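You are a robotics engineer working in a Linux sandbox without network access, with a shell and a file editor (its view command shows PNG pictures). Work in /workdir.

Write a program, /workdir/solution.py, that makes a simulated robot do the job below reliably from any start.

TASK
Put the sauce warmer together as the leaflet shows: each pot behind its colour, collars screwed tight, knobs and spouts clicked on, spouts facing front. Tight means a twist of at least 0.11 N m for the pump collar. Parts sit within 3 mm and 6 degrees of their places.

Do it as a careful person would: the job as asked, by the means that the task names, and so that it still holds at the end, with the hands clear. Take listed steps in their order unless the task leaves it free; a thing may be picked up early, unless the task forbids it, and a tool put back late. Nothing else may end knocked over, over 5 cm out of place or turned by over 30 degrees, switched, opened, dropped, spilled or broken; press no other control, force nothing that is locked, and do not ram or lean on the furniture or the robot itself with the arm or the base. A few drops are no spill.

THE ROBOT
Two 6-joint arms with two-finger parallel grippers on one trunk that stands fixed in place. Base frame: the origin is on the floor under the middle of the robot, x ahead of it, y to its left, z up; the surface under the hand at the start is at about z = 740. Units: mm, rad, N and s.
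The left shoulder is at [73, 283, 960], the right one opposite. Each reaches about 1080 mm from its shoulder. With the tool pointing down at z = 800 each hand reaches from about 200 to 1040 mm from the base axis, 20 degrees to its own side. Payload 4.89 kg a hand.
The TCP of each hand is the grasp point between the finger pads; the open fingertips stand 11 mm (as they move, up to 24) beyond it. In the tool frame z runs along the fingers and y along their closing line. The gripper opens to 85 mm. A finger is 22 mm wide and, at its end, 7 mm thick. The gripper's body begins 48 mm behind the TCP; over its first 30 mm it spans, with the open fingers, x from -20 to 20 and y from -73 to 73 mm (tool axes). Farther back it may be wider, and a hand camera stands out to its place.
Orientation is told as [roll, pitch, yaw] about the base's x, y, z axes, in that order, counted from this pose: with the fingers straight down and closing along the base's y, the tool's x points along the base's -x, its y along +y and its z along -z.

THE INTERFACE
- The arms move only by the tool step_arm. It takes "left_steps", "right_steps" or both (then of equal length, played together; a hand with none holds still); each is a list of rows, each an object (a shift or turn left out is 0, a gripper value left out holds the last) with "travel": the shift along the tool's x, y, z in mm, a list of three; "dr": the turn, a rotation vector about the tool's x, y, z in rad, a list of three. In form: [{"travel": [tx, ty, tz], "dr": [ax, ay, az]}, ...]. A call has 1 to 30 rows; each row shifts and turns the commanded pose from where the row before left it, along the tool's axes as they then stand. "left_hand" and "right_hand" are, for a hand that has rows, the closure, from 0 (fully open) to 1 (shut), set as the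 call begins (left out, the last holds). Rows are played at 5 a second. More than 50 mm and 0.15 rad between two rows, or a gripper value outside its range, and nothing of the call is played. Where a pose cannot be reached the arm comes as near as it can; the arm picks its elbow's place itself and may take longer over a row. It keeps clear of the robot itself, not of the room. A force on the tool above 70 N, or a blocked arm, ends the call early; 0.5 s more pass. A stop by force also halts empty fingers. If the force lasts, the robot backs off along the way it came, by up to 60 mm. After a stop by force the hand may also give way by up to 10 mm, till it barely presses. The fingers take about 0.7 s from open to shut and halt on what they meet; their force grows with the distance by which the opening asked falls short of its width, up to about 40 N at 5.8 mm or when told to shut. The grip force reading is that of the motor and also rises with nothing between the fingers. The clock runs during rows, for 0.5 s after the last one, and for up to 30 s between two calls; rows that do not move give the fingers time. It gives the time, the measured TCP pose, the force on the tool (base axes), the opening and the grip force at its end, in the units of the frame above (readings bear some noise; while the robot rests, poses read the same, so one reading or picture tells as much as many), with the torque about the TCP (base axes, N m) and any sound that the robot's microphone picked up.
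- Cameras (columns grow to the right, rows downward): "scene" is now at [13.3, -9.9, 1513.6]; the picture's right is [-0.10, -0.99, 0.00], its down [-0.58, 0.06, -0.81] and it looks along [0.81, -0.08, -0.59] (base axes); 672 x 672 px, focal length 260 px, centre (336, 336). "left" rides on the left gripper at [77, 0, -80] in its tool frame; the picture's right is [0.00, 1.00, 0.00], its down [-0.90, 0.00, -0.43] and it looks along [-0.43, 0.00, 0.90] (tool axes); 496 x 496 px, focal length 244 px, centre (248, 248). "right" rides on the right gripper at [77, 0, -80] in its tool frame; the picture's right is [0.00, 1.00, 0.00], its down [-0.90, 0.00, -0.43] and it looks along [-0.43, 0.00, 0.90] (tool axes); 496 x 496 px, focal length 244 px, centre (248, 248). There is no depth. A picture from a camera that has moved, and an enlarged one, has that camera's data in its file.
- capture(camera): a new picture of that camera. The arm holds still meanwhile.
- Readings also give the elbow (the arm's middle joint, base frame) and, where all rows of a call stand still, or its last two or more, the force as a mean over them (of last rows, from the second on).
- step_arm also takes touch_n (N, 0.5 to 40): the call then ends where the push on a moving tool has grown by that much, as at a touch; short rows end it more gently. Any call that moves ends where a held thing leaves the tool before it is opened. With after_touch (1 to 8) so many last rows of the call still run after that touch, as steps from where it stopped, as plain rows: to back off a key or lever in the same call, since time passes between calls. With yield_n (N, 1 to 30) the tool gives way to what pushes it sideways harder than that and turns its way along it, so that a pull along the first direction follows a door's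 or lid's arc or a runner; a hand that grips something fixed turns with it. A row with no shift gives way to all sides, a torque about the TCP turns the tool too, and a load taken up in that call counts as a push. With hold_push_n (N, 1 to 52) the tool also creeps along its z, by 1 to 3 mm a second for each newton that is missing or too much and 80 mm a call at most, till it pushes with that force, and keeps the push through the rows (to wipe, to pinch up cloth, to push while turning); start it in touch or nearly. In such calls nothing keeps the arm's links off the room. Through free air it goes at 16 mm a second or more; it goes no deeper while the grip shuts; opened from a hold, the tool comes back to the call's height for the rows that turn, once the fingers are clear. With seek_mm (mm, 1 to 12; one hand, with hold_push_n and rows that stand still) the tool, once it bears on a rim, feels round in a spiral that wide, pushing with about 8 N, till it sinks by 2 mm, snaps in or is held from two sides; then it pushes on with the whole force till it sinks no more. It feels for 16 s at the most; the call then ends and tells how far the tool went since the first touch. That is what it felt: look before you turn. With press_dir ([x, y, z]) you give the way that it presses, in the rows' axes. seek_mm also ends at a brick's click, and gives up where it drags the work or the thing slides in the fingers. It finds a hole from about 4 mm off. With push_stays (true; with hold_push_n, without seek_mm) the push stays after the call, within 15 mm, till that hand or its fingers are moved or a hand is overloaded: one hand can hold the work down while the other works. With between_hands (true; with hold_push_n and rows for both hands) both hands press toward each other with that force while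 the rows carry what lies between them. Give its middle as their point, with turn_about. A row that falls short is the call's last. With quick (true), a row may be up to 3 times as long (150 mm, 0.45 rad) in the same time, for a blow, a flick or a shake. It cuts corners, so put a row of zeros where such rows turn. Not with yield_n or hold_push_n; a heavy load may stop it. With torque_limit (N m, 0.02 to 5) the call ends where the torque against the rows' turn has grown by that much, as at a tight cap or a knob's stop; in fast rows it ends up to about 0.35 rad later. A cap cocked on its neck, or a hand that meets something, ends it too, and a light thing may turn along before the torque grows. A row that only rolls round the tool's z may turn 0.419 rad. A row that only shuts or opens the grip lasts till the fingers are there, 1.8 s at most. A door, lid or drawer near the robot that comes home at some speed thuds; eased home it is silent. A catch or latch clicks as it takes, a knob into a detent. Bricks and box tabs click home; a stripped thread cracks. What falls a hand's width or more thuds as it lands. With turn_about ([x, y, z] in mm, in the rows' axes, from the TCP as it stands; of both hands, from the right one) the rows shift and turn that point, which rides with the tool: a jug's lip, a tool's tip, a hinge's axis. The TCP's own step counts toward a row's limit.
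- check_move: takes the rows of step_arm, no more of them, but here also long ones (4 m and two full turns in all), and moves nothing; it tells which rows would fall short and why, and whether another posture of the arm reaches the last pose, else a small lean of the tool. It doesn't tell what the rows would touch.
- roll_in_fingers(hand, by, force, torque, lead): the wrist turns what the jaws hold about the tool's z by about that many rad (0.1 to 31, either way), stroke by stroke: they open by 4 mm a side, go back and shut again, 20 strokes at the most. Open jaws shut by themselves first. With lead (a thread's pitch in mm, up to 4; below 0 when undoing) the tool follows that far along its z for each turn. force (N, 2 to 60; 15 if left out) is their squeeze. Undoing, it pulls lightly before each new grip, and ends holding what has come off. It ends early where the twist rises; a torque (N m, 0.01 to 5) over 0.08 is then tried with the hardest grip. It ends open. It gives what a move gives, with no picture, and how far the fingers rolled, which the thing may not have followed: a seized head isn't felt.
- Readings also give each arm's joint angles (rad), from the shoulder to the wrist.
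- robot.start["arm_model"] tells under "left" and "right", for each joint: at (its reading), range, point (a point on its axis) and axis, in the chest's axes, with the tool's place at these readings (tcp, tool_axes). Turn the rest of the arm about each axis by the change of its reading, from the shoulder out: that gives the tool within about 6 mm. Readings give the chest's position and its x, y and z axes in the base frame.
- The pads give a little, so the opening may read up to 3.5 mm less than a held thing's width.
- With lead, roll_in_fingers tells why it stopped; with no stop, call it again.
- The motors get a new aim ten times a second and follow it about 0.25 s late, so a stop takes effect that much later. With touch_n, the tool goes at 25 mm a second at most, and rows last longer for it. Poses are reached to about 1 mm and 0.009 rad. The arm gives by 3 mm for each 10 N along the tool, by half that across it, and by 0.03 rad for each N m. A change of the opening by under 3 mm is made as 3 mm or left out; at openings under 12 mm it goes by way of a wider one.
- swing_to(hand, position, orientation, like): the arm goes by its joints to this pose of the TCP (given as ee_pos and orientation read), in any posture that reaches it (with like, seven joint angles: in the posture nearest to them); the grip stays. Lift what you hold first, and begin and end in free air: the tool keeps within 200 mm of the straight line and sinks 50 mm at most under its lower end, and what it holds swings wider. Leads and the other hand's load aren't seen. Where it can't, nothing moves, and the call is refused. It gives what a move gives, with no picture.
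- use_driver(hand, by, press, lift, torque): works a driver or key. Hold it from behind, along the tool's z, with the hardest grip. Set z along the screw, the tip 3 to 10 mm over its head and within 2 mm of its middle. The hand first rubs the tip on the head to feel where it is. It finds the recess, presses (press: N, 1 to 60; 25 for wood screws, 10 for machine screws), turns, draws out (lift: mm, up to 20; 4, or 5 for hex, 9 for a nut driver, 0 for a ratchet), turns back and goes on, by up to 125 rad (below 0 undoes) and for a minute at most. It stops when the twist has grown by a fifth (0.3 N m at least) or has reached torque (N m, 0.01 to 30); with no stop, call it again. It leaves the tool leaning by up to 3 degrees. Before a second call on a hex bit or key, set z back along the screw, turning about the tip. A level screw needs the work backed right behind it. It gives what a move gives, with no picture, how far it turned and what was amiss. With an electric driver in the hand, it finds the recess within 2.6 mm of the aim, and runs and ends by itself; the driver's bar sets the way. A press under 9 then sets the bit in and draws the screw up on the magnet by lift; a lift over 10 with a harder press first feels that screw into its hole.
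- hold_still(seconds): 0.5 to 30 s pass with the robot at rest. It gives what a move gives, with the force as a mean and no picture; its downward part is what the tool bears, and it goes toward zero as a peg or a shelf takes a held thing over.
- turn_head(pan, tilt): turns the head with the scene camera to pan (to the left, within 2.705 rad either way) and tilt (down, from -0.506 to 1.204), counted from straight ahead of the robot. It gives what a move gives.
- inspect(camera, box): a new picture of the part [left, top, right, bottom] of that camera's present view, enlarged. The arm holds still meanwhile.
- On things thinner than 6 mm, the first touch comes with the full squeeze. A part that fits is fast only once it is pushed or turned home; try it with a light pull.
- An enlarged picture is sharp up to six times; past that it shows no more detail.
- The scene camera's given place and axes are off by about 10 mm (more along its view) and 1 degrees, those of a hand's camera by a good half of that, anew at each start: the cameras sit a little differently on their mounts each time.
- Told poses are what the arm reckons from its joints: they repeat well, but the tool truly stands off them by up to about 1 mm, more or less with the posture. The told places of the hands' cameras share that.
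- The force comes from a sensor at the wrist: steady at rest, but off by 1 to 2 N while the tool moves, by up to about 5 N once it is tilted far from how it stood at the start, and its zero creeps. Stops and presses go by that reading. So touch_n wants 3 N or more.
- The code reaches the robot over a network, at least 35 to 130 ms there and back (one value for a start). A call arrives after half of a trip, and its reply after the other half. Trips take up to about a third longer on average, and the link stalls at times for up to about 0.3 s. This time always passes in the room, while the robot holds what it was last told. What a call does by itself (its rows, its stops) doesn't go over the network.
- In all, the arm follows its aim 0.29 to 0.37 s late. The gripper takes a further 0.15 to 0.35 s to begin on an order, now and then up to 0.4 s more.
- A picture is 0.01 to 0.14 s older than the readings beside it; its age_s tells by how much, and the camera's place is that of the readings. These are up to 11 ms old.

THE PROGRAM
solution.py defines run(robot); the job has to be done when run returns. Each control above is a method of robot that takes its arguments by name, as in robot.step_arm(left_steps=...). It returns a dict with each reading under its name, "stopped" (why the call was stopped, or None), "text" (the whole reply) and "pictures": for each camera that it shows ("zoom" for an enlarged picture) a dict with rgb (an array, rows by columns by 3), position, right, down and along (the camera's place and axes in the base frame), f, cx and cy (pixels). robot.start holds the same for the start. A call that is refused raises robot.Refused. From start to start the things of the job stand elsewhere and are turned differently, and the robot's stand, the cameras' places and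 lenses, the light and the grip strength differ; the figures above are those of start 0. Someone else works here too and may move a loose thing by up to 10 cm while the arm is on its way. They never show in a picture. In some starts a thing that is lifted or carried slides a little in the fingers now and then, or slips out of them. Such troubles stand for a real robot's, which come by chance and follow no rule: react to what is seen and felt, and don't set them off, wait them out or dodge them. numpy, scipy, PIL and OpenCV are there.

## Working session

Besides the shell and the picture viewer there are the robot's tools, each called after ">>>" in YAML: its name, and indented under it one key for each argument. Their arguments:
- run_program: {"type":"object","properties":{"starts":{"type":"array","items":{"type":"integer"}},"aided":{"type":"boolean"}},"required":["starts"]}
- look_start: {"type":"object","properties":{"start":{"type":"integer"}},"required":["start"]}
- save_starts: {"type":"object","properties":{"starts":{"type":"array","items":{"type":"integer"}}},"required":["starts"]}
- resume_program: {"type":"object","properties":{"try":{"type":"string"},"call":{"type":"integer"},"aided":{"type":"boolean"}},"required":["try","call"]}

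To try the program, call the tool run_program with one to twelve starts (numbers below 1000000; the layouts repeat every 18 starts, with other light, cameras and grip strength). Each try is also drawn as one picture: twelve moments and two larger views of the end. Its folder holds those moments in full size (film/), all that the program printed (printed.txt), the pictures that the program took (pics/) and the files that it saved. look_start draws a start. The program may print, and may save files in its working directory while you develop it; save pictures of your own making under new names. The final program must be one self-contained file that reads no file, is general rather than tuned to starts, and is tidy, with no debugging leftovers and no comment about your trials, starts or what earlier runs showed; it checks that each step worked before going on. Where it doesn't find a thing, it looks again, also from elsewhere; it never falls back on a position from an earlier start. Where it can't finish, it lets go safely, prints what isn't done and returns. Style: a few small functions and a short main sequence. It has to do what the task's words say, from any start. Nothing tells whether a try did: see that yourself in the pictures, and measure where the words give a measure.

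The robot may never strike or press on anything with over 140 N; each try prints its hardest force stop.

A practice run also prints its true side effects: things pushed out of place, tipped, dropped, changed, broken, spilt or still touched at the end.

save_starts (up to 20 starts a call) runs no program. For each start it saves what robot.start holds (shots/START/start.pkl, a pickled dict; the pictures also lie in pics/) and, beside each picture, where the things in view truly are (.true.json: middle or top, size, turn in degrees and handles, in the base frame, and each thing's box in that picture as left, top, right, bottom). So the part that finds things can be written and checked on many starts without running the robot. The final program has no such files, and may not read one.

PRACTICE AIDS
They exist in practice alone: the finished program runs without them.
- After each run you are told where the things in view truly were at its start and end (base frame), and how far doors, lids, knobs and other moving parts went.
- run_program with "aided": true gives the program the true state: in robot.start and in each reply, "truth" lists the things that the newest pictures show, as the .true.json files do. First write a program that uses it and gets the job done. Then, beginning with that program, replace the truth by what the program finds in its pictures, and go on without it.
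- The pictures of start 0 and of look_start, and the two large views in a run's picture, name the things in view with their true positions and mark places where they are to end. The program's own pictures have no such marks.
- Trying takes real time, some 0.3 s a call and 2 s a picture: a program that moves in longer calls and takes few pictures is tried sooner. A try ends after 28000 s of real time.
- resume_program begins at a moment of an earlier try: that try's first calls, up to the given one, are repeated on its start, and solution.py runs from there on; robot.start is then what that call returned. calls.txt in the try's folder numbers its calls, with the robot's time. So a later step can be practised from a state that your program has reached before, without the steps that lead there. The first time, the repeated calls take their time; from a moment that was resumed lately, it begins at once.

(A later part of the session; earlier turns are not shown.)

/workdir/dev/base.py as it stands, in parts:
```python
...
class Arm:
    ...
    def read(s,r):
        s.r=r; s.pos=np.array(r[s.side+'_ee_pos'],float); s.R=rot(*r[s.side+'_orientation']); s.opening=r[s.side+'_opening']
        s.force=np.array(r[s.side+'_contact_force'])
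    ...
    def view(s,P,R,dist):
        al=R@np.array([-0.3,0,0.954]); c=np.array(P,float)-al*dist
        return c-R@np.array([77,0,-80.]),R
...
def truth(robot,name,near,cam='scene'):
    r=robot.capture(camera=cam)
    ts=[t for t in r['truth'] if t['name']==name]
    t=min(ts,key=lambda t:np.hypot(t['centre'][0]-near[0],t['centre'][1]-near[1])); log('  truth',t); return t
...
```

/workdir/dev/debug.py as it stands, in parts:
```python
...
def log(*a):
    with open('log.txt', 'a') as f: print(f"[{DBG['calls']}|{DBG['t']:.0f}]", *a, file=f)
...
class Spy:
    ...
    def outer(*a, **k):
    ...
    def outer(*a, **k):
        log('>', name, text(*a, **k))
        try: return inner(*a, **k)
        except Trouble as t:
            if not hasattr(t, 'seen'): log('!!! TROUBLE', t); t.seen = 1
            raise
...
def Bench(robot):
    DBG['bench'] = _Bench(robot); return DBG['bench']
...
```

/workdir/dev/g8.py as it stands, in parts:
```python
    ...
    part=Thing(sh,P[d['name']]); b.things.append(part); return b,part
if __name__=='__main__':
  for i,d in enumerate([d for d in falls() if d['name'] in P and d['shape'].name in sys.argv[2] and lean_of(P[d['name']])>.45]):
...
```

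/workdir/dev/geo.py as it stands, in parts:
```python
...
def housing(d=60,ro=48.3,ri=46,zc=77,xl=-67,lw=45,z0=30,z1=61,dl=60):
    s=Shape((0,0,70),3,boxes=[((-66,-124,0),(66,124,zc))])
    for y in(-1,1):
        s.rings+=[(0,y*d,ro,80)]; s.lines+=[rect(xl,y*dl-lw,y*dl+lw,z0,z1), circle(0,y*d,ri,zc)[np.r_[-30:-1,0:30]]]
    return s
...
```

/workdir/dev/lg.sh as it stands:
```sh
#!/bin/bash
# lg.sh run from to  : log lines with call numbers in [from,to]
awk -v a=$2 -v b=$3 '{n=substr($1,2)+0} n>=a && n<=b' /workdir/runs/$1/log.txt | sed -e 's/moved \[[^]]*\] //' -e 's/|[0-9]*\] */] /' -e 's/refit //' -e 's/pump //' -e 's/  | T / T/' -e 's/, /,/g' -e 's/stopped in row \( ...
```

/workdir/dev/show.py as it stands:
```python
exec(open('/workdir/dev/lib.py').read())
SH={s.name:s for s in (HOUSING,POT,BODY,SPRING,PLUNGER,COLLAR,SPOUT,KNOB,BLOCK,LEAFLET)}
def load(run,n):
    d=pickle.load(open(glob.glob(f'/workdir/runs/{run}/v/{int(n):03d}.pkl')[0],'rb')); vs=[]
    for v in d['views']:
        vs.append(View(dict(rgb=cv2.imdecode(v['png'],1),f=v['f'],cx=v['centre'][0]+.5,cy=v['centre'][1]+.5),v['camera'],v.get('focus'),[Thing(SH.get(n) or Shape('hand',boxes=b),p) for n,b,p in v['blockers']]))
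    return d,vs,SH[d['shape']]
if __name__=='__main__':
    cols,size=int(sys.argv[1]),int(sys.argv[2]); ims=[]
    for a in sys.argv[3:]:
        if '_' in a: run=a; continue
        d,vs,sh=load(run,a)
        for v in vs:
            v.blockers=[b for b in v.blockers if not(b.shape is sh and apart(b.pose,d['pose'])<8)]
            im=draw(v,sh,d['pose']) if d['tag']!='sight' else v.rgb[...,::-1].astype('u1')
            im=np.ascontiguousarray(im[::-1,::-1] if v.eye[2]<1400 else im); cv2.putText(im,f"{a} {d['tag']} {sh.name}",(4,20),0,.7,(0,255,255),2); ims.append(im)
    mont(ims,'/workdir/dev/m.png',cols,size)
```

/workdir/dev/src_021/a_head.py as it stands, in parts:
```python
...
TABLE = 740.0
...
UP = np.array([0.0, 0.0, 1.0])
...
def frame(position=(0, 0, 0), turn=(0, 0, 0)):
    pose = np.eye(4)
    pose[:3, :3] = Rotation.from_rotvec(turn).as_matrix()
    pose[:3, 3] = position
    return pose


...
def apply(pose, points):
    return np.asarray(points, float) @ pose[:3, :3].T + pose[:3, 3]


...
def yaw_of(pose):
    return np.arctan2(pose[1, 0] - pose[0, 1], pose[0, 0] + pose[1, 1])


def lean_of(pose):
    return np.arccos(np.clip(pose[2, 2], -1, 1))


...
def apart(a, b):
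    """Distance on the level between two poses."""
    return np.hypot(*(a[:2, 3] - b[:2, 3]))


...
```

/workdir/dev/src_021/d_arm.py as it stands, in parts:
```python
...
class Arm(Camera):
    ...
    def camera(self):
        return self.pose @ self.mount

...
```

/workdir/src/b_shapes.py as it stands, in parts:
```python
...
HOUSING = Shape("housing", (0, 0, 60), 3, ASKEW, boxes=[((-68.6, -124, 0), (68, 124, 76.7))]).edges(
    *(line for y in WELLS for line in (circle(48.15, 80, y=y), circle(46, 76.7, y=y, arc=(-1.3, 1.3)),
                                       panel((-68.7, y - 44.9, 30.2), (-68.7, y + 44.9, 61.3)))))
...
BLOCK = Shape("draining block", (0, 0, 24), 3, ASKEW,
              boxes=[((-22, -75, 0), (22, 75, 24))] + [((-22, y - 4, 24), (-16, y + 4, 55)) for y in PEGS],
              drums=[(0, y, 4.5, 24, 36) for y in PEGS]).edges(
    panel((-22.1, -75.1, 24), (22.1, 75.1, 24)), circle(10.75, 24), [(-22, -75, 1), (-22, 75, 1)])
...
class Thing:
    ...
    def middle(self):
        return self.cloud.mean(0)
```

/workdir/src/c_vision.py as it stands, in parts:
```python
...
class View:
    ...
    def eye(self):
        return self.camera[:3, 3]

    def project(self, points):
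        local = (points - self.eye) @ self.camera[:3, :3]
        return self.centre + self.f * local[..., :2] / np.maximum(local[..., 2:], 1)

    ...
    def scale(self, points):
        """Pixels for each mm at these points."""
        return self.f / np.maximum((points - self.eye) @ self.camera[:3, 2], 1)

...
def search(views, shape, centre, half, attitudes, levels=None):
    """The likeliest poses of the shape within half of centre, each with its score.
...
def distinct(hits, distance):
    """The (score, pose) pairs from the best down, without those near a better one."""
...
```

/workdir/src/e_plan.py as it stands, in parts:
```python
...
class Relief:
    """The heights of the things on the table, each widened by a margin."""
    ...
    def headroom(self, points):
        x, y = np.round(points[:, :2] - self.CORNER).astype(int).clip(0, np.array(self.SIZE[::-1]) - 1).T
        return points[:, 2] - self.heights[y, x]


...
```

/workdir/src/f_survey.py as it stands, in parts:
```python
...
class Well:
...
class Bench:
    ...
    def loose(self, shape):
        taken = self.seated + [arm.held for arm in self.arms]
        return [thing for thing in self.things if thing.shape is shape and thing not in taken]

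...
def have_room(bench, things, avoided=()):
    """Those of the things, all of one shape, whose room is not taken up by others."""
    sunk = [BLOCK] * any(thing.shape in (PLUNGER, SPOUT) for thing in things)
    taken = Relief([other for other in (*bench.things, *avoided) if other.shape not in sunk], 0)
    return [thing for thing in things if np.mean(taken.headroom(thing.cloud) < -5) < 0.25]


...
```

View /workdir/dev/m.png

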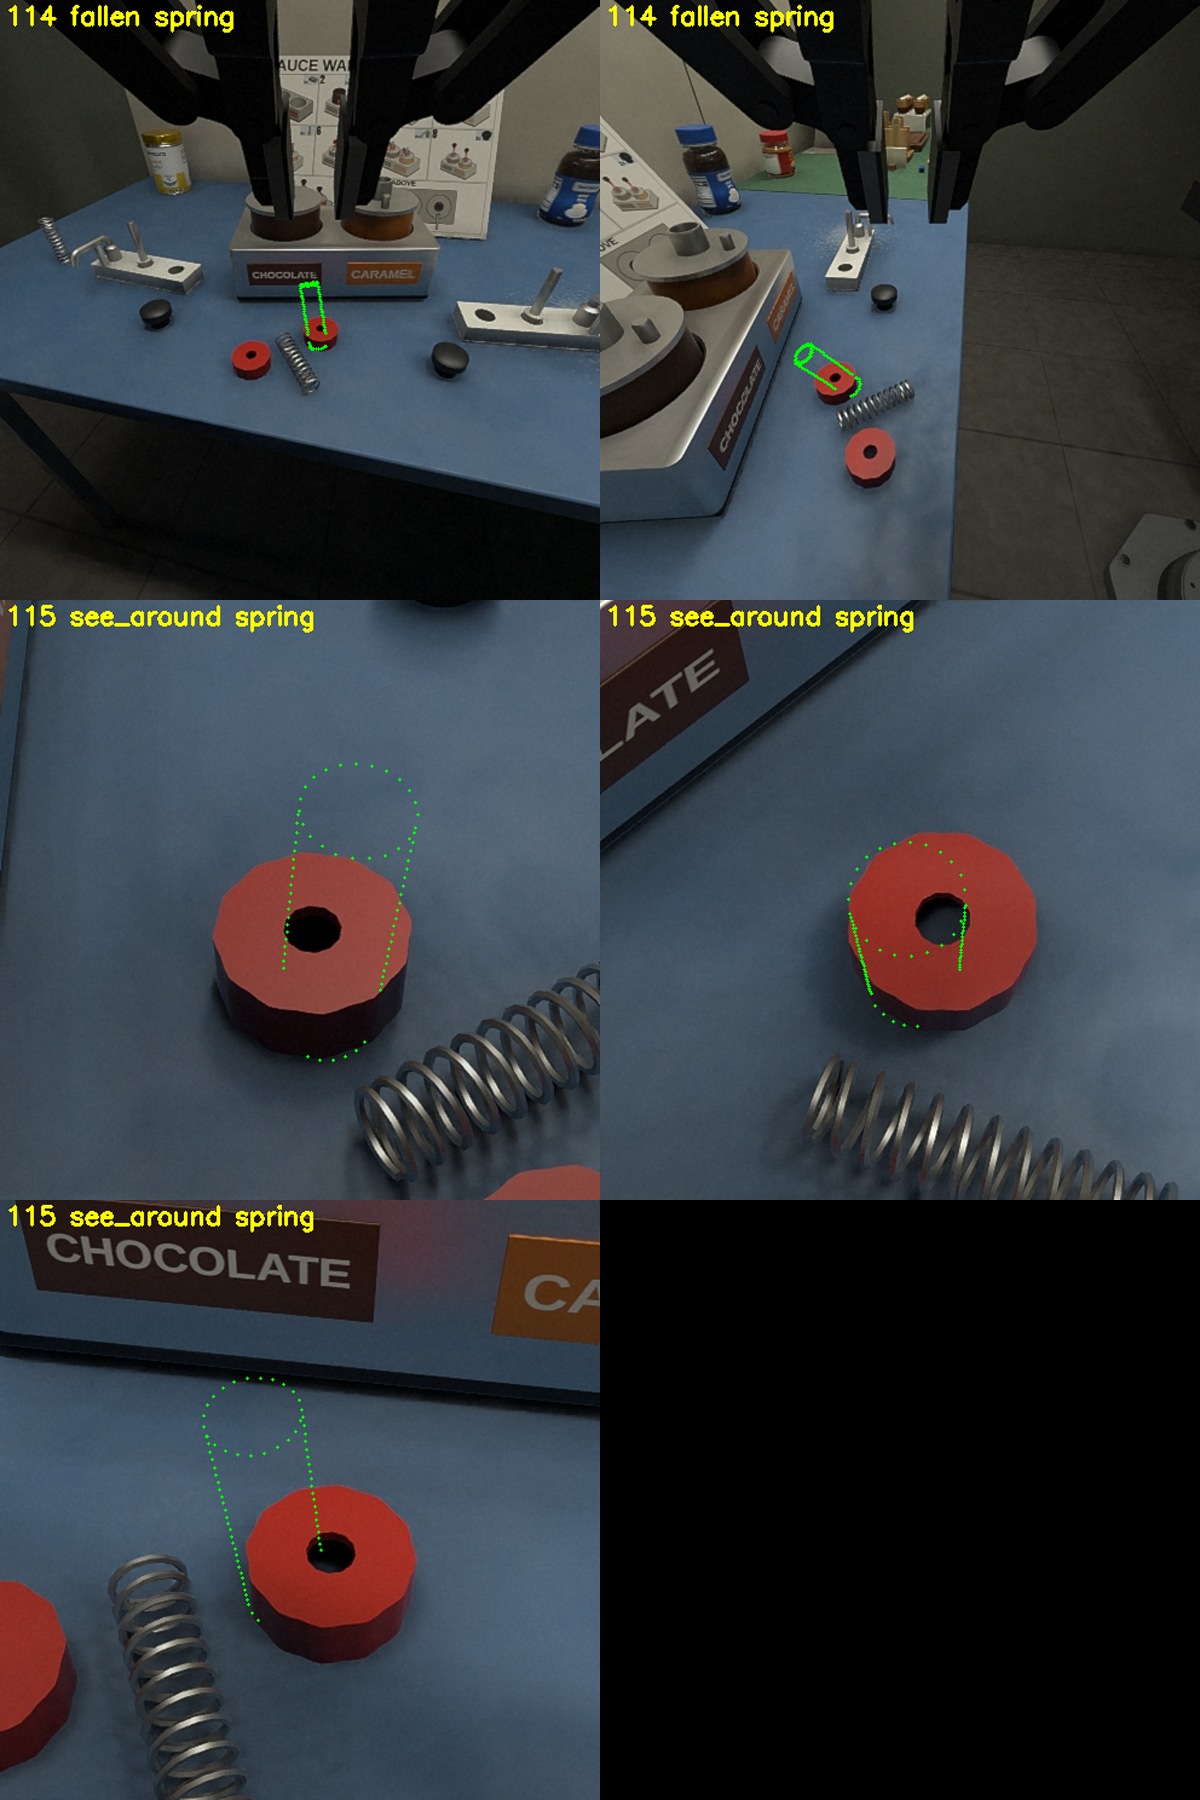

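```bash
cd /workdir; cat dev/lib.py dev/bench.py; cat dev/g6.py; ls runs/023_start30/*.pkl
```

```text
import sys,pickle,time,glob,json
exec(''.join(open(f).read() for f in sorted(glob.glob('/workdir/src/[a-z]_*.py'))))
sys.path.insert(0,'/workdir/dev'); from mont import mont
np.set_printoptions(precision=1,suppress=True,linewidth=200)
def draw(v,shape,pose,col=(0,255,0),im=None,k=1):
    if im is None: im=cv2.resize(v.rgb[...,::-1].astype('u1'),None,fx=k,fy=k,interpolation=cv2.INTER_CUBIC)
    P=visible_edges(v,shape,pose)[0]
    for u in v.project(P): cv2.circle(im,tuple(np.round((u+.5)*k-.5).astype(int)),1,col,-1)
    return im
import sys; _argv=sys.argv; sys.argv=sys.argv[:1]+['99']
exec(open('/workdir/dev/f6.py').read().split("H={k")[0])
sys.argv=_argv
exec(open("/workdir/dev/bench.py").read())
P={}
for i,d in enumerate(x for x in falls() if x['truth']['tilt']>3 or x['shape'] is PLUNGER and x['c'][2]>790):
    if i%2!=int(sys.argv[1]): continue
    b=mkbench(int(d['name'].split('s')[1].split('/')[0])); b.things=list(d['things']); b.housing=[t for t in b.things if t.shape is HOUSING][0]; b.wells=[Well('l',60,{i:t for i,t in enumerate(b.things) if apart(t.pose,b.housing.pose)<70})]
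    sh=d['shape']; t0=time.time()
    for v in d['views']: v.focus=d['c']
    it=iter([d['views'][k] for k in (2,0,3)]); b.visit=lambda *a,**k:None; b.look=lambda *a,**k:next(it)
    n=len(b.things); see_around(b,Thing(sh,frame(d['c']+(6,-5,0)-sh.cloud.mean(0))))
    p=b.things[-1].pose if len(b.things)>n else None
    if p is not None: P[d['name']]=p
    e=np.linalg.norm(centre_of(sh,p)-d['c']) if p is not None else 99
    l=np.degrees(lean_of(p)) if p is not None else 0
    if e>3.5 or abs(l-d['truth']['tilt'])>5 and sh is not SPRING: print(f"{d['name']:10s}{sh.name:10s} l{d['truth']['tilt']:<4} e{e:.1f} l{l:.0f} {time.time()-t0:.0f}s",flush=True)
print(len(P)); pickle.dump(P,open(f'/tmp/poses{sys.argv[1]}.pkl','wb'))
runs/023_start30/state_159.pkl
runs/023_start30/state_183.pkl
runs/023_start30/state_208.pkl
runs/023_start30/state_32.pkl
runs/023_start30/state_467.pkl
runs/023_start30/state_57.pkl
```

```bash
cd /workdir; cat dev/f6.py | head -30; cat > dev/h1.py <<'EOF'
import sys; sys.argv=sys.argv[:1]+sys.argv[1:]
src=open('/workdir/dev/show.py').read().split("if __name__")[0]; exec(src)
class R:
    def __init__(s,n=0): s.start=pickle.load(open(f'/workdir/shots/{n}/start.pkl','rb'))
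def bench_from(views,state=None):
    b=Bench.__new__(Bench); b.arms=[Arm(R(),'left'),Arm(R(),'right')]; b.lost=[]
    b.things=[t for t in views[0].blockers if t.shape.name!='hand']
    for v in views[1:]: v.blockers=b.things+[t for t in v.blockers if t.shape.name=='hand']
    b.housing=[t for t in b.things if t.shape is HOUSING][0]
    b.wells=[Well('l',60,{i:t for i,t in enumerate(b.things) if apart(t.pose,b.housing.pose)<70})]
    if state:
        s=pickle.load(open(state,'rb')); b.places=s['places']
        for a,m in zip(b.arms,s['mounts']): a.mount=m
    return b
def pz(p): return f"({p[0,3]:.1f},{p[1,3]:.1f},{p[2,3]:.1f} y{np.degrees(yaw_of(p)):.1f} l{np.degrees(lean_of(p)):.1f})"
EOF
cat > dev/h2.py <<'EOF'
exec(open('/workdir/dev/h1.py').read())
d,vs,sh=load('023_start30',114); b=bench_from(vs)
print([(t.shape.name,pz(t.pose)) for t in b.things])
c=d['guess'][:3,3]
def levels(points):
    by_blocks = points[blocks.headroom(points) < 0]
    return np.vstack([points - np.outer(warmer.headroom(points), UP), *(by_blocks + z * UP for z in (6, 12, 18, 24))])
warmer, blocks = Relief(b.seated, 0), Relief(b.loose(BLOCK), 30)
hits = search(vs, sh, np.r_[c[:2], TABLE], 150, sh.attitudes, levels)
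for s,p in hits[:10]: print(round(s,2),pz(p),Thing(sh,p).middle,len(have_room(b,[Thing(sh,p)])))
EOF
OMP_NUM_THREADS=1 python3 dev/h2.py
```

```text
exec(open('/workdir/dev/falls.py').read().rsplit('if __name__',1)[0])
exec(open('/workdir/dev/t10.py').read().rsplit("if __name__",1)[0].replace("exec(open('/workdir/dev/t2.py').read().split(\"if __name__\")[0])",open('/workdir/dev/t2.py').read().split("if __name__")[0].split('\n',1)[1]))
H={k:h for p in (0,1) for k,h in pickle.load(open(f'/tmp/hits{p}.pkl','rb')).items()}
poses={}
for i,d in enumerate(falls()):
    if i%2!=int(sys.argv[1]) or (d['name'],1) not in H: continue
    b=mkbench(int(d['name'].split('s')[1].split('/')[0])); b.things=d['things']; b.housing=[t for t in b.things if t.shape is HOUSING][0]; b.wells=[]
    sh=d['shape']; v=d['views'][1]; close=iter(d['views'][2:]); b.visit=lambda *a:None; b.look=lambda *a,**k:next(close)
    found=have_room(b,[Thing(sh,p) for p in H[d['name'],1]])
    found=[t for t in found if np.linalg.norm(v.project(centre_of(sh,t.pose))-v.project(d['c']))/v.scale(d['c'])<20]
    if not found: continue
    n=len(b.things); see_around(b,sh,[shifted(t.pose,k*unit(v.eye-t.middle)) for t in found[:12] for k in (0,-12,12)],[v])
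    head=f"{d['name']:10s}{sh.name:9s} l{d['truth']['tilt']:<4}"
    if len(b.things)==n: print(head,'not adopted',flush=True); continue
    part=b.things[-1]; out=[f"err {np.linalg.norm(centre_of(sh,part.pose)-d['c']):.1f}"]; poses[d['name']]=part.pose.copy()
    for k in range(3):
        if lean_of(part.pose)<0.45: break
        t0=time.time(); room=Room(b.besides(part),()); R=rests(b,part)
        try: p=plan_rescue(b.arms,room,part,R)
        except Trouble as t: out.append(str(t)); break
        c,rest=plan_rest(p,room,R); w=part.pose@p.grasp; u=rest@p.grasp
        out.append(f"| l{np.degrees(lean_of(part.pose)):.0f} {p.arm.name[0]} w{p.step.width:.0f} {apply(p.grasp,(0,0,24)).round()} c{p.cost:.1f} t{np.arcsin(-w[2,0]):.2f} f{facing(w):.1f} -> {rest[:2,3].round()} c{c:.1f} t{np.arcsin(-u[2,0]):.2f} f{facing(u):.1f} {time.time()-t0:.0f}s"); part.pose=rest
    print(head,*out,flush=True)
pickle.dump(poses,open(f'/tmp/poses{sys.argv[1]}.pkl','wb'))
[('housing', '(873.6,32.3,739.8 y13.1 l0.1)'), ('leaflet', '(1076.8,20.0,740.0 y8.0 l0.0)'), ('pot', '(860.6,92.1,751.9 y13.3 l0.2)'), ('pump body', '(887.2,-25.9,757.5 y12.4 l0.2)'), ('pump body', '(860.8,92.3,758.0 y13.0 l0.1)'), ('draining block', '(807.1,284.3,740.1 y-4.3 l0.1)'), ('draining block', '(799.0,-208.0,739.9 y6.1 l0.1)'), ('collar', '(689.2,81.6,740.0 y-0.5 l0.1)'), ('collar', '(741.4,20.2,739.9 y-0.5 l0.0)'), ('knob', '(725.7,-113.1,739.8 y-0.4 l0.2)'), ('knob', '(725.9,213.8,739.8 y1.0 l0.1)'), ('plunger', '(807.2,284.4,744.0 y-4.4 l0.1)'), ('plunger', '(799.0,-208.0,743.9 y6.0 l0.0)'), ('spout', '(804.3,-259.6,764.0 y6.2 l0.1)'), ('spout', '(811.1,336.1,764.0 y-1.5 l0.0)'), ('spring', '(821.0,443.4,739.9 y-0.0 l0.2)'), ('pot', '(887.6,-26.5,751.9 y-17.2 l0.0)')]
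0.47 (718.1,51.0,795.6 y-63.5 l135.0) [729.   29.  770.7] 1
0.47 (718.8,-76.9,782.7 y-85.7 l120.0) [ 721. -107.  765.] 1
0.47 (727.8,-136.7,747.7 y102.9 l60.0) [ 721. -107.  765.] 1
0.46 (740.3,-133.3,747.7 y120.0 l60.0) [ 725. -107.  765.] 1
0.46 (770.0,-106.9,794.7 y-68.6 l120.0) [ 781. -135.  777.] 1
0.45 (654.1,64.1,795.6 y21.2 l135.0) [677.   73.  770.7] 1
0.45 (654.9,64.5,795.6 y42.4 l135.0) [673.   81.  770.7] 1
0.44 (701.5,77.6,746.1 y-169.4 l45.0) [677.   73.  770.7] 1
0.44 (735.9,5.0,746.1 y105.9 l45.0) [729.   29.  770.7] 1
0.43 (741.5,-111.6,746.1 y169.4 l45.0) [ 717.  -107.   770.7] 1
```

```bash
cd /workdir; dev/lg.sh 023_start31 340 368 200 | grep -v TRUTH; echo; dev/lg.sh 023_start33 576 590 200 | grep -v TRUTH;  grep "TRUTH review spout" runs/023_start33/log.txt | tail -2; echo; grep "pump body.*T d\|orient\|> install\|> stroke pump\|TROUB" runs/023_start29/log.txt | awk '{n=substr($1,2)+0} n>=740' | sed -e 's/moved \[[^]]*\] //' | cut -c1-160 | head -70
```

```text
[345] sights [128,129,130,131,132,133,134,135]
[345] gather plunger [0.34,0.27]
[345] > hunt 
[346] . r 16 [723.9,-366.5,970.3] F [-0.8,0.0,1.1] M 0.01 w 15.8 
[348] . r 16 [704.1,-262.9,969.4] F [0.2,-1.5,0.9] M 0.19 w 15.8 
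[349] likely plunger 136 [ 764. -306.] 7s (759.4,-316.5,777.7 y60.0 l105.0) Td(-172.1,19.0,17.7) y72 l95
[350] . r 7 [750.0,-260.5,900.8] F [0.1,-0.6,0.6] M 0.1 w 15.8 
[352] . r 13 [780.8,-284.1,900.2] F [-0.7,-0.6,0.3] M 0.01 w 15.8 
[354] . r 13 [763.3,-316.6,901.3] F [0.0,0.1,1.0] M 0.02 w 15.8 
[355] sure 0.24 lacks
[355] see_around plunger 137 (788.7,-234.3,754.7 y-92.4 l86.6) q0.41 Td(-165.2,23.3,8.3) y72 l95
[356] . r 18 [697.3,-287.7,917.9] F [0.5,-0.9,0.6] M 0.07 w 15.8 
[358] . r 13 [729.1,-312.2,923.7] F [-0.1,-0.3,0.5] M 0.0 w 15.8 
[360] . r 13 [709.9,-343.7,917.5] F [0.4,0.2,1.0] M 0.04 w 15.8 
[361] sure 0.22 lacks
[361] see_around plunger 138 (758.7,-261.9,749.1 y-107.1 l79.0) q0.50 Td(-206.1,-1.6,8.2) y72 l95
[362] . r 17 [724.6,-249.0,901.5] F [0.0,-1.0,0.8] M 0.1 w 15.8 
[364] . r 13 [757.0,-272.5,900.6] F [0.1,-0.3,0.8] M 0.0 w 15.8 
[366] . r 13 [739.0,-304.8,901.0] F [-0.3,0.0,0.8] M 0.01 w 15.8 
[367] sure 0.34 noted
[367] see_around plunger 139 (751.2,-326.4,750.9 y87.9 l91.3) q0.64 Td(-199.3,16.0,1.0) y72 l95
[367] > install plunger right
[367] !!! TROUBLE no hand can take the plunger
[367] > back_off 
[368] . r 1 hand=0.64 [739.0,-304.8,901.0] F [0.1,0.1,0.6] M 0.03 w 30.7 

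[577] sights [159,160,161,162,163,164,165,166]
[577] gather spout [0.34,0.34,0.2]
[577] > hunt 
[578] . l 16 [775.0,411.0,969.9] F [0.4,-0.7,2.1] M 0.04 w 16.0 
[580] . l 16 [768.5,527.3,970.2] F [0.0,2.3,-0.4] M -0.07 w 16.0 
[581] likely spout 167 [829. 472.] 175s (800.7,455.9,813.7 y-158.6 l165.0) Td(-17.5,-38.8,14.2) y-5 l79
[582] . l 7 [774.1,488.3,927.5] F [-0.2,2.0,0.1] M -0.04 w 16.0 
[584] . l 13 [797.5,454.1,935.3] F [0.3,1.0,-0.2] M 0.02 w 16.0 
[586] . l 13 [775.6,418.1,928.2] F [0.7,0.2,1.6] M 0.01 w 16.0 
[587] sure 0.33 noted
[587] see_around spout 168 (833.4,469.5,739.6 y83.2 l46.4) q0.60 Td(-1.0,-29.4,-23.6) y-5 l79
[587] > install spout right
[587] !!! TROUBLE no hand can take the spout
[587] > back_off 
[588] . l 1 hand=0.62 [775.6,418.1,928.2] F [0.9,0.1,1.7] M 0.02 w 32.0 
[589] . l 5 [775.3,418.0,967.8] F [1.1,0.2,0.5] M 0.03 w 32.0 
[590] . l 17 [380.6,600.4,1053.6] F [0.1,-0.2,0.2] M 0.03 w 32.0 
[626|1483]    TRUTH review spout [818.0, 474.0, 775.0] [736.0, 813.0] y -95.0 l 79
[626|1483]    TRUTH review spout [851.0, 247.0, 878.0] [857.0, 899.0] y -103.0 l 0

[747|1466]   refit pump body 287 (845.8,42.4,757.8 y9.0 l0.2) q0.81  | T d(-0.2,0.2,-0.2) y9 l0
[759|1498]   refit pump body 289 (846.0,41.5,758.0 y7.7 l0.2) q0.86  | T d(0.1,0.2,-0.0) y8 l0
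[768|1519]   refit pump body 291 (846.2,41.7,757.9 y11.0 l0.1) q0.92  | T d(0.2,0.6,-0.1) y11 l0
[776|1535]   refit pump body 292 (847.1,41.5,758.0 y8.6 l0.0) q0.94  | T d(0.1,0.6,0.0) y9 l0
[776|1535]   orient (847.1,41.5,758.0 y8.6 l0.0) turned 0 support 39 of 46
[776|1535]   refit pump body 293 (847.1,41.4,758.0 y8.7 l0.1) q0.94  | T d(0.1,0.5,-0.0) y9 l0
[779|1538]   refit pump body 295 (847.1,41.6,758.0 y8.7 l0.2) q0.92  | T d(0.1,0.8,-0.0) y9 l0
[786|1550]   refit pump body 296 (847.3,42.0,757.9 y11.1 l0.2) q0.92  | T d(0.4,0.2,-0.1) y11 l0
[786|1550]   orient (847.3,42.0,757.9 y11.1 l0.2) turned 0 support 40 of 46
[786|1550]   refit pump body 297 (847.3,42.0,757.8 y11.1 l0.2) q0.92  | T d(0.4,0.2,-0.2) y11 l0
[786|1550] > install spout left
[795|1564] !!! TROUBLE the fingers do not hold the spout
[829|1647] > install spout left
[840|1680] !!! TROUBLE the fingers do not hold the spout
[868|1737] > install spout left
[880|1773]   refit pump body 338 (823.7,158.6,757.9 y11.9 l0.1) q0.89  | T d(-0.4,0.7,-0.1) y12 l0
[889|1803] > install spout right
[902|1827] !!! TROUBLE the fingers do not hold the spout
[929|1884] > install spout right
[969|2001]   refit pump body 366 (847.3,41.8,757.8 y11.0 l0.2) q0.90  | T d(0.3,-0.0,-0.2) y11 l0
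[977|2015] > install knob left
[989|2035] !!! TROUBLE the fingers do not hold the knob
[1015|2070] > install knob left
[1028|2103]   refit pump body 379 (822.7,160.7,757.9 y10.2 l0.1) q0.76  | T d(-0.3,0.8,-0.1) y18 l0
[1036|2115] > install knob right
[1048|2133]   refit pump body 385 (848.8,41.7,757.8 y10.9 l0.2) q0.90  | T d(0.7,-0.2,-0.2) y11 l0
```

```bash
cd /workdir; dev/lg.sh 023_start29 868 890 200 | grep -v TRUTH; grep "TRUTH review pump body" runs/023_start29/log.txt | tail -6;  dev/lg.sh 023_start29 495 508 200 | grep -v TRUTH; python3 dev/show.py 3 500 023_start31 139 023_start33 168 >/dev/null 2>&1
```

```text
[868] sure 0.55 noted
[868] see_around spout 334 (800.4,451.3,763.7 y2.9 l0.4) q0.86 Td(0.0,0.9,-1.6) y3 l1
[868] > install spout left
[868] > pick_up left cost 0.1 tilt 0.00 world 0.00 w9 at [-0.  0. 25.] yaw 0.05 spin 0.0 (800.4,451.3,763.7 y2.9 l0.0)
[869] . l 1 hand=0.67 [756.5,412.1,917.1] F [0.3,1.8,0.5] M -0.03 w 28.1 
[870] . l 14 [799.8,450.9,900.7] F [-0.6,1.5,0.6] M -0.01 w 28.1 
[871] spout 335 (800.2,451.1,763.8 y2.7 l0.0) q0.84 Td(-0.3,0.9,-1.7) y3 l1
[872] . l 4 [800.0,451.0,842.1] F [-0.1,2.0,1.1] M 0.0 w 28.1 
[873] spout 336 (800.0,451.2,764.0 y2.7 l0.0) q0.84 Td(-0.5,1.0,-1.5) y3 l1
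[874] . l 2 [800.2,451.1,841.2] F [0.1,1.9,1.0] M 0.0 w 28.1 
[875] . l 11 touch=4 [800.3,451.5,813.9] F [-0.2,1.8,0.6] M 0.0 w 28.1 
[876] . l 1 hand=1.0 [800.3,451.4,813.9] F [-0.1,2.0,0.6] M 0.01 w 8.9 
[877] . l 4 [800.0,451.3,843.7] F [0.0,1.8,-0.3] M -0.01 w 8.9 
[878] . l 15 [786.8,170.1,957.3] F [-0.6,1.8,0.5] M 0.0 w 8.9 
[879] see_held spout 337 (787.0,170.5,908.5 y11.3 l0.1) q0.80 Td(-0.0,0.5,0.0) y11 l4
[880] body 338 (823.7,158.6,757.9 y11.9 l0.1) q0.89 Td(-0.4,0.7,-0.1) y12 l0
[881] . l 4 [789.9,151.9,933.1] F [-0.2,1.9,0.2] M -0.02 w 8.9 
[882] . l 2 [791.1,151.1,925.4] F [-0.2,1.5,0.5] M -0.01 w 8.9 
[883] . l 9 touch=4 [790.0,150.8,917.7] F [-0.3,1.5,0.1] M 0.0 w 8.9 row5 TOUCH
[884] . l 3 hold=8 seek=4 [789.7,149.6,906.4] F [1.1,-0.1,8.0] M -0.02 w 8.9 the left tool went since the first touch: [-0.3,-1.2,-0.2]
[885] . l 16 touch=32 [790.4,149.6,904.2] F [-0.9,1.7,4.5] M -0.01 w 8.9 heard: snap; row16 TOUCH
[886] . l 2 [790.3,149.7,904.3] F [0.1,1.5,-1.5] M -0.01 w 8.9 
[887] . l 1 hand=0.67 [790.4,149.5,905.2] F [-0.2,1.8,0.2] M -0.02 w 27.6 
[888] . l 5 [790.2,149.5,964.6] F [-0.7,1.5,0.2] M -0.01 w 27.6 
[889] spout 339 (790.3,149.9,857.1 y10.3 l0.0) q0.91 Td(0.2,0.3,-1.4) y10 l0
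[889] > install spout right
[889] > pick_up right cost 0.6 tilt 0.12 world 0.12 w9 at [-0.  0. 26.] yaw -0.02 spin 0.0 (741.6,-187.9,764.1 y-1.2 l0.3)
[890] . r 1 hand=0.67 [380.2,-600.8,1053.5] F [0.0,0.1,0.3] M 0.01 w 28.1 
[844|1688]    TRUTH review pump body [824.0, 158.0, 819.0] [758.0, 880.0] y -78.0 l 0
[844|1688]    TRUTH review pump body [847.0, 42.0, 819.0] [758.0, 880.0] y -79.0 l 0
[906|1835]    TRUTH review pump body [823.0, 160.0, 819.0] [758.0, 880.0] y -72.0 l 0
[906|1835]    TRUTH review pump body [847.0, 42.0, 819.0] [758.0, 880.0] y -79.0 l 0
[993|2043]    TRUTH review pump body [823.0, 160.0, 819.0] [758.0, 880.0] y -72.0 l 0
[993|2043]    TRUTH review pump body [848.0, 42.0, 819.0] [758.0, 880.0] y -79.0 l 0
[495] . r 2 [715.0,-231.4,823.6] F [-0.2,-1.8,0.5] M 0.1 w 38.9 
[496] . r 15 touch=4 [714.2,-231.1,784.3] F [0.3,-1.3,0.9] M 0.11 w 38.9 
[497] . r 1 hand=1.0 [714.2,-231.1,784.3] F [0.3,-1.4,1.0] M 0.12 w 18.5 
[498] . r 4 [713.6,-231.3,814.1] F [0.1,-2.0,0.0] M 0.11 w 18.5 
[498] > set_down 
[499] . r 30 [650.4,86.6,891.3] F [-1.4,0.3,-0.8] M 0.17 w 18.5 
[500] . r 2 [650.7,86.6,859.2] F [-1.2,-0.8,-1.9] M 0.2 w 18.5 
[501] see_held spring 218 (658.9,74.9,779.9 y-59.7 l2.6) q0.79 Td(-0.1,0.0,-1.6) y-105 l4
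[502] . l 18 [443.0,179.8,964.3] F [0.7,1.4,-0.5] M -0.19 w 40.1 left hand out of reach,approached as far as the arm can: row 14 (row 14: the arm would meet the other arm; short by 14.0 mm and 0.017 r
[503] see_held2 spring 219 (658.9,74.5,780.8 y-59.7 l3.0) q0.78 Td(-0.3,-0.1,-0.7) y-105 l4
[504] . r 4 [653.5,85.7,831.9] F [-1.3,-0.8,-1.0] M 0.23 w 18.5 
[505] . r 7 touch=3 [653.5,85.6,827.4] F [-1.6,-0.5,-1.7] M 0.23 w 18.5 
[506] . r 1 hand=0.54 [653.4,85.6,827.4] F [-1.6,-0.5,-1.6] M 0.24 w 39.1 
[507] . r 5 [643.4,103.4,842.7] F [-1.4,-0.5,-1.7] M 0.2 w 39.1 right hand out of reach,approached as far as the arm can: row 3 (row 3: the arm would meet the other arm; short by 8.0 mm and 0.0 rad)
[507] !!! TROUBLE the arm did not get where it was sent
[507] > back_off 
[508] . l 1 hand=0.36 [443.0,180.1,964.1] F [0.6,1.7,-0.3] M -0.22 w 54.0 
```

View /workdir/dev/m.png

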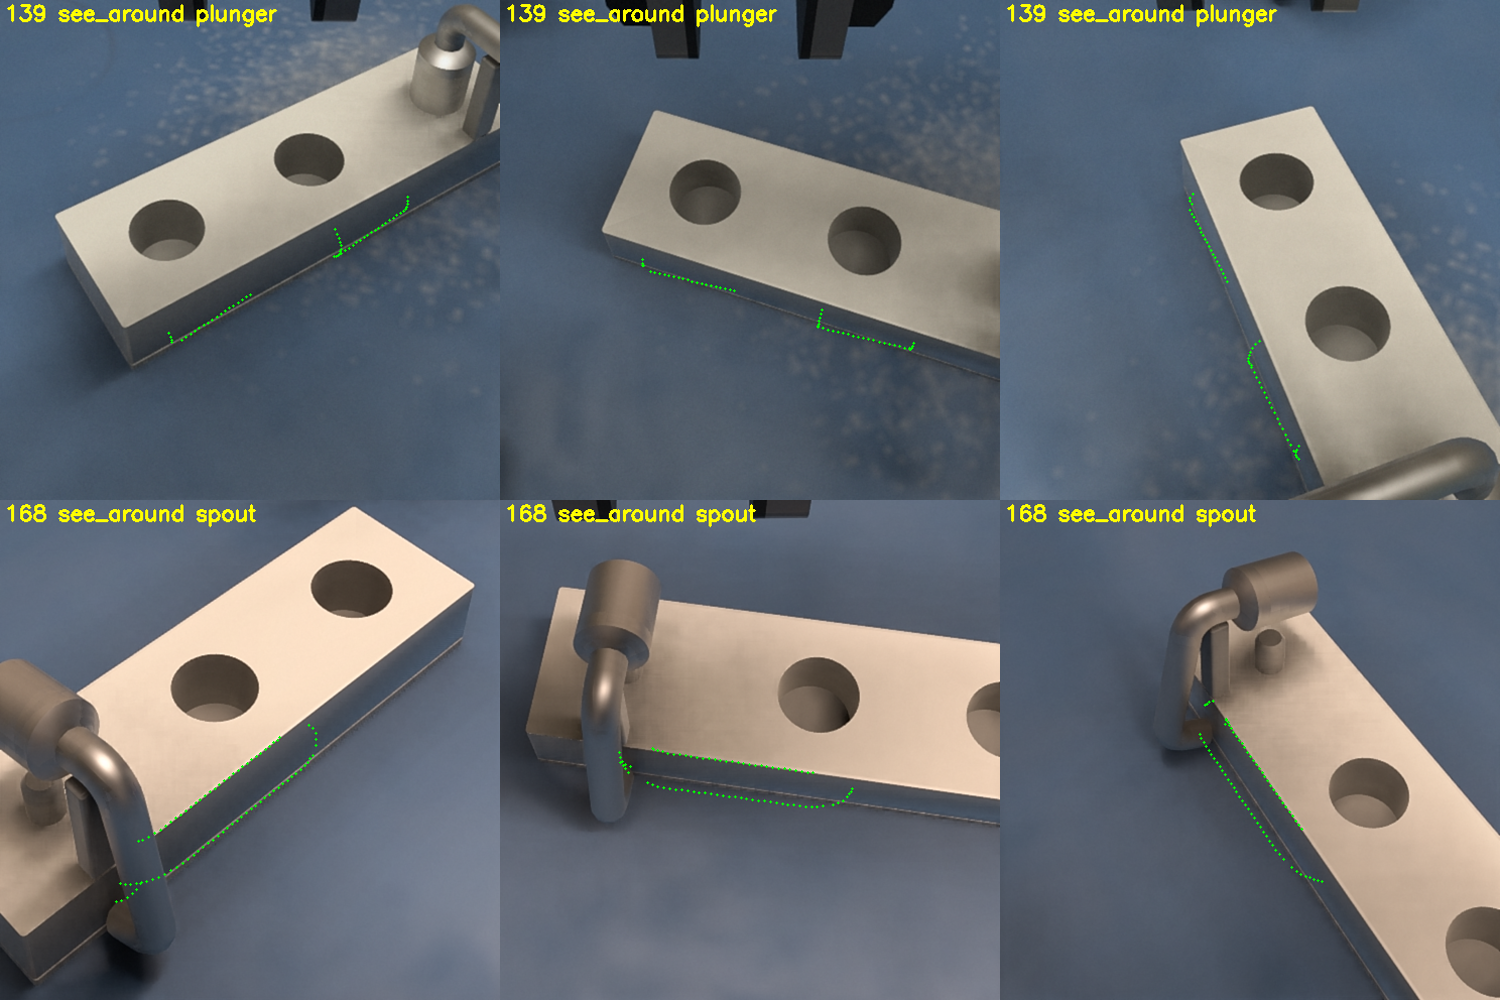

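```bash
cd /workdir; for f in runs/0{13,14,15,16,17,18,19,20,21,22,23}_*/log.txt; do awk -v f=$(basename $(dirname $f)) '/> install/{s=$4" "$5} /> pick_up/{n++; p=$0; sub(/.*\(/,"(",p)} /left the tool/{l=$0; sub(/^[^.]*\. /,"",l); print f, "pick",n, s, p, substr(l,1,48)}' $f; done; dev/lg.sh 023_start29 186 203 200 | grep -v TRUTH;  dev/lg.sh 023_start31 165 190 200 | grep -v TRUTH
```

```text
014_start4 pick 6 spring right (910.7,-412.0,740.0 y0.0 l0.0) r 19 [906.0, -411.9, 949.2] F [0.1, 0.0, -0.3] M
014_start4 pick 13 spout right (785.4,-304.6,764.0 y1.1 l0.0) r 4 [784.8, -304.0, 824.1] F [0.6, 0.1, 0.0] M -
021_start12 pick 2 pot right (914.5,290.9,740.0 y0.1 l0.0) l 16 [891.6, 196.0, 976.3] F [0.8, 0.2, 1.7] M -
021_start12 pick 19 spout left (802.5,-260.3,764.1 y5.8 l0.2) r 4 [796.6, -260.4, 845.3] F [0.3, 0.0, -0.5] M 
021_start12 pick 21 spout left (812.3,-259.9,794.7 y5.3 l78.2) r 5 [810.9, -216.6, 970.7] F [0.7, -0.9, 0.8] M 
021_start13 pick 3 pump body (963.3,364.5,739.5 y104.0 l0.1) l 4 [958.0, 365.4, 898.3] F [0.2, 1.3, 0.4] M -0
021_start13 pick 4 pump body (961.9,365.7,739.8 y104.2 l0.1) l 4 [955.4, 356.2, 897.2] F [0.7, 1.6, -1.0] M -
021_start13 pick 12 plunger right (760.4,-310.6,784.0 y-149.1 l120.4) r 25 [758.7, -307.1, 940.2] F [0.4, 0.3, -0.4] M
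022_start11 pick 4  (741.9,-188.2,764.0 y-1.4 l0.0) r 4 [741.9, -189.8, 843.1] F [-0.5, -0.2, 0.0] M
023_start27 pick 2 pot right (977.5,290.8,740.0 y0.1 l0.0) l 27 touch=4 [867.2, -44.4, 891.4] F [0.4, 0.4, 
023_start28 pick 4 pump body (888.6,480.3,739.8 y14.5 l0.2) l 18 [881.4, 441.3, 1004.7] F [-0.3, 0.0, -0.1] 
023_start28 pick 19 spout right (788.9,-283.9,764.0 y14.5 l0.2) r 14 [788.9, -260.3, 929.7] F [1.3, -0.3, -0.1] 
023_start29 pick 9 pump body (946.5,-281.7,739.9 y-39.0 l0.1) r 4 [937.2, -283.2, 897.6] F [-0.2, -0.7, 0.3] M
023_start29 pick 21 spout left (790.9,443.7,764.1 y-9.2 l0.3) l 4 [789.9, 444.1, 843.2] F [-0.4, 1.7, 0.1] M -
023_start31 pick 4 pump body (893.5,-403.5,740.2 y-146.0 l0.1) r 28 [893.7, -393.6, 1001.9] F [-0.1, -0.5, 1.0]
[186] . l 6 touch=3 [837.4,-116.2,802.8] F [0.8,1.1,-2.3] M -0.1 w 27.6 row6 TOUCH
[187] . l 1 hand=0.44 [837.4,-116.3,802.9] F [0.2,1.1,-0.5] M -0.08 w 48.5 
[188] . l 4 [832.3,-95.9,842.2] F [0.0,0.8,-1.1] M -0.07 w 48.5 
[189] . l 29 [379.2,600.5,1053.4] F [0.3,0.4,-0.1] M 0.0 w 48.5 
[190] . r 22 [799.9,-108.8,925.3] F [-0.5,-1.1,-0.5] M 0.07 w 16.1 
[192] . r 13 [835.9,-134.8,932.7] F [0.8,-0.1,-0.8] M 0.01 w 16.1 
[194] . r 13 [826.1,-177.0,925.9] F [0.9,0.0,0.3] M 0.03 w 16.1 
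[195] sure 0.57 noted
[195] see_around body 80 (815.9,-58.0,762.9 y-72.5 l76.5) q0.86 Td(0.6,0.3,0.2) y116 l76
[195] > pick_up right cost 2.7 tilt 0.88 world -0.45 w10 at [-27.  -1. 111.] yaw -1.34 spin None (815.9,-58.0,762.9 y-72.5 l76.5)
[196] . r 1 hand=0.65 [826.2,-177.0,925.9] F [0.9,-0.3,0.5] M 0.02 w 30.0 
[197] . r 29 [838.4,-167.8,932.9] F [0.9,-0.2,0.3] M 0.02 w 30.0 
[198] body 81 (816.1,-58.0,762.8 y-72.5 l76.4) q0.80 Td(0.7,0.3,0.1) y116 l76
[199] . r 4 [839.2,-167.8,873.7] F [1.3,0.6,0.9] M 0.07 w 30.0 
[200] body 82 (816.3,-57.8,763.1 y-72.5 l76.5) q0.81 Td(0.9,0.5,0.3) y116 l76
[201] . r 2 [839.5,-167.9,873.4] F [1.4,0.2,1.3] M 0.06 w 30.0 
[202] . r 14 touch=4 [839.2,-168.1,836.7] F [1.2,-0.3,1.9] M 0.03 w 30.0 
[203] . r 1 hand=1.0 [839.2,-168.1,836.7] F [1.1,-0.2,2.0] M 0.03 w 0.0 
[203] !!! TROUBLE the fingers do not hold the body
[203] > back_off 
[165] . r 2 [874.1,-274.0,873.4] F [-0.2,-1.6,1.6] M 0.13 w 47.9 
[166] . r 26 touch=4 [875.4,-274.9,800.1] F [-0.2,-1.4,1.5] M 0.12 w 47.9 
[167] . r 1 hand=1.0 [875.4,-274.9,800.2] F [-0.3,-1.3,1.6] M 0.1 w 27.7 
[168] . r 4 [875.0,-274.6,830.3] F [-0.2,-1.1,-1.9] M 0.11 w 27.7 
[168] > set_down 
[169] . r 28 [819.0,178.9,905.6] F [-0.6,-0.2,-1.2] M 0.12 w 27.7 
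[170] see_held body 63 (827.8,183.9,778.8 y31.9 l2.1) q0.81 Td(-0.1,0.6,-0.3) y171 l2
[171] . l 18 [717.2,334.8,983.1] F [0.2,2.3,-1.4] M -0.12 w 41.9 
[172] see_held2 body 64 (827.4,183.6,778.8 y32.1 l2.1) q0.75 Td(-0.6,0.5,-0.2) y171 l2
[173] . r 4 [820.6,179.5,878.9] F [-0.8,-0.3,-1.5] M 0.12 w 27.7 
[174] . r 6 touch=3 [821.1,180.7,867.0] F [-0.6,-0.4,-0.8] M 0.13 w 27.7 row6 TOUCH
[175] . r 1 hand=0.44 [821.1,180.8,867.1] F [-0.6,-0.2,1.2] M 0.13 w 48.5 
[176] . r 5 [800.7,170.8,905.8] F [-0.3,-0.2,0.1] M 0.11 w 48.5 
[177] . r 29 [379.9,-600.2,1053.5] F [-0.4,0.2,0.2] M 0.0 w 48.5 
[178] . l 9 [806.1,207.8,929.0] F [0.2,1.5,-0.7] M -0.03 w 41.9 
[180] . l 13 [825.0,175.3,933.8] F [0.0,0.6,0.0] M 0.0 w 41.9 
[182] . l 13 [797.8,158.2,929.3] F [0.7,-0.4,0.3] M 0.03 w 41.9 
[183] sure 0.59 noted
[183] see_around body 65 (825.7,183.2,739.8 y3.9 l0.1) q0.77 Td(-0.4,0.1,-0.2) y168 l0
[183] > see_nipple 
[184] . l 13 [833.8,174.8,934.2] F [-0.1,0.5,-0.2] M 0.0 w 41.9 
[185] body 66 (825.6,183.1,740.1 y2.8 l0.1) q0.85 Td(-0.4,0.1,0.1) y168 l0
[185] orient (825.6,183.1,740.1 y169.3 l0.1) turned 166 support 31 of 46
[185] body 67 (825.6,183.1,740.2 y168.4 l0.1) q0.92 Td(-0.4,0.1,0.2) y168 l0
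[185] > pick_up left cost 2.0 tilt 0.75 world 0.75 w28 at [ -0.  -0. 109.] yaw 1.11 spin 0.0 (825.6,183.1,740.2 y168.4 l0.1)
[186] . l 1 hand=0.51 [833.8,174.8,934.3] F [0.0,0.6,-0.3] M 0.0 w 41.9 
[187] . l 21 [818.5,168.4,961.2] F [1.6,-2.0,1.2] M 0.21 w 41.9 
[188] body 68 (825.8,183.6,739.9 y168.5 l0.1) q0.90 Td(-0.1,0.5,-0.1) y168 l0
[189] . l 4 [818.5,169.1,900.5] F [0.9,-1.6,1.6] M 0.14 w 41.9 
[190] body 69 (836.4,190.2,739.7 y166.4 l0.2) q0.23 Td(-26.5,-55.9,-0.3) y171 l0
[190] !!! TROUBLE the body is not where it was
[190] > back_off 
```

```bash
cd /workdir; cp -r src dev/src_023; cat > dev/h3.py <<'EOF'
exec(open('/workdir/dev/h1.py').read())
import re,ast,os
def episodes(pattern='023_*'):
    for f in sorted(glob.glob(f'/workdir/runs/{pattern}/log.txt')):
        run=f.split('/')[-2]; ref=None; truth=[]; last=None; ep=None; seen=set()
        for line in open(f):
            n=int(line[1:].split('|')[0]) if line.startswith('[') else 0
            m=re.search(r'TRUTH review (.*?) (\[.*?\]) (\[.*?\]) y (\S+) l (\S+)',line)
            if m:
                if last!=n: truth=[]; last=n
                truth.append((m[1],np.array(ast.literal_eval(m[2])),float(m[5])))
            m=re.search(r'\] sights (\[.*\])',line)
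            if m and m[1]!='[]':
                s=ast.literal_eval(m[1])
                if ref is None: ref=s
                else: ep=dict(run=run,n=n,ref=ref,now=s,truth=list(truth))
            m=re.search(r'\] gather (.*?) [\(\[]',line)
            if m and ep: ep['shape']=SH[m[1]]; yield ep; ep=None
KEYS = {'housing': 'housing', 'pot': ' pot', 'pump body': 'body', 'spring': 'spring', 'plunger': 'plunger', 'collar': 'collar', 'spout': 'spout', 'knob': 'knob'}
def known_things(ep):
    """things known at that review: from the refit pickles just before"""
    k=ep['now'][0]-1
    d,vs,_=load(ep['run'],k)
    return [t for t in vs[0].blockers if t.shape.name!='hand']
def strength(view):
    return np.sqrt(sum((cv2.Sobel(view.image, cv2.CV_32F, *order) ** 2).sum(2) for order in ((1, 0), (0, 1)))) / 4
def changes(things, view, before, T=0.5):
    disc = lambda mm: np.ones((2 * int(mm * view.scale(view.focus)) + 1,) * 2, np.uint8)
    fresh = (strength(view) > T + 1.5 * cv2.dilate(strength(before), disc(2))).astype(np.uint8)
    for thing in things:
        if thing.shape is not BLOCK:
            for solid in thing.shape.solids:
                hull = cv2.convexHull(view.project(apply(thing.pose, solid)).astype(np.int32))
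                cv2.fillConvexPoly(fresh, hull, 0); cv2.polylines(fresh, [hull], True, 0, 2 * len(disc(4)))
    count, labels = cv2.connectedComponents(cv2.dilate(fresh, disc(8)))
    out = []
    for label in range(1, count):
        pixels = np.argwhere(fresh * (labels == label))[:, ::-1]
        ray = view.camera[:3, :3] @ np.r_[pixels.mean(0) - view.centre, view.f]
        out.append((len(pixels) / view.scale(view.focus) ** 2, view.eye + ray * (TABLE + 20 - view.eye[2]) / ray[2]))
    return out, fresh
if __name__=='__main__':
  ims=[]
  for ep in episodes(sys.argv[1] if len(sys.argv)>1 else '023_*'):
    things=known_things(ep); sh=ep['shape']
    ts=[t for t in ep['truth'] if KEYS.get(sh.name,'?') in t[0] and not any(k.shape is sh and np.linalg.norm(k.middle[:2]-t[1][:2])<20 for k in things)]
    blobs=[]
    for a,b in zip(ep['ref'],ep['now']):
        v0,v1=load(ep['run'],a)[1][0],load(ep['run'],b)[1][0]
        o,fresh=changes(things,v1,v0); blobs+=o
    blobs=distinct([(a,frame(p)) for a,p in blobs],25)[:5]
    print(ep['run'][4:],ep['n'],sh.name,[(t[1].astype(int).tolist(),t[2]) for t in ts],' '.join(f"{a:.0f}@{min([np.linalg.norm(p[:2,3]-t[1][:2]) for t in ts]+[999]):.0f}" for a,p in blobs),flush=True)
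EOF
OMP_NUM_THREADS=1 python3 dev/h3.py
```

```text
start27 101 pot [([891, -11, 802], 0.0)] 596@207 584@779
start27 329 pot [([891, -11, 802], 0.0)] 742@790 599@207
start27 557 pot [([891, -11, 802], 0.0)] 595@207 134@751 5@893
start27 787 pot [([891, -11, 802], 0.0)] 597@207 117@751
start27 1015 pot [([891, -11, 802], 0.0)] 598@207 75@749Traceback (most recent call last):
  File "/workdir/dev/h3.py", line 50, in <module>
    o,fresh=changes(things,v1,v0); blobs+=o
            ~~~~~~~^^^^^^^^^^^^^^
  File "/workdir/dev/h3.py", line 29, in changes
    fresh = (strength(view) > T + 1.5 * cv2.dilate(strength(before), disc(2))).astype(np.uint8)
             ^^^^^^^^^^^^^^^^^^^^^^^^^^^^^^^^^^^^^^^^^^^^^^^^^^^^^^^^^^^^^^^^
ValueError: operands could not be broadcast together with shapes (496,496) (672,672) 
```

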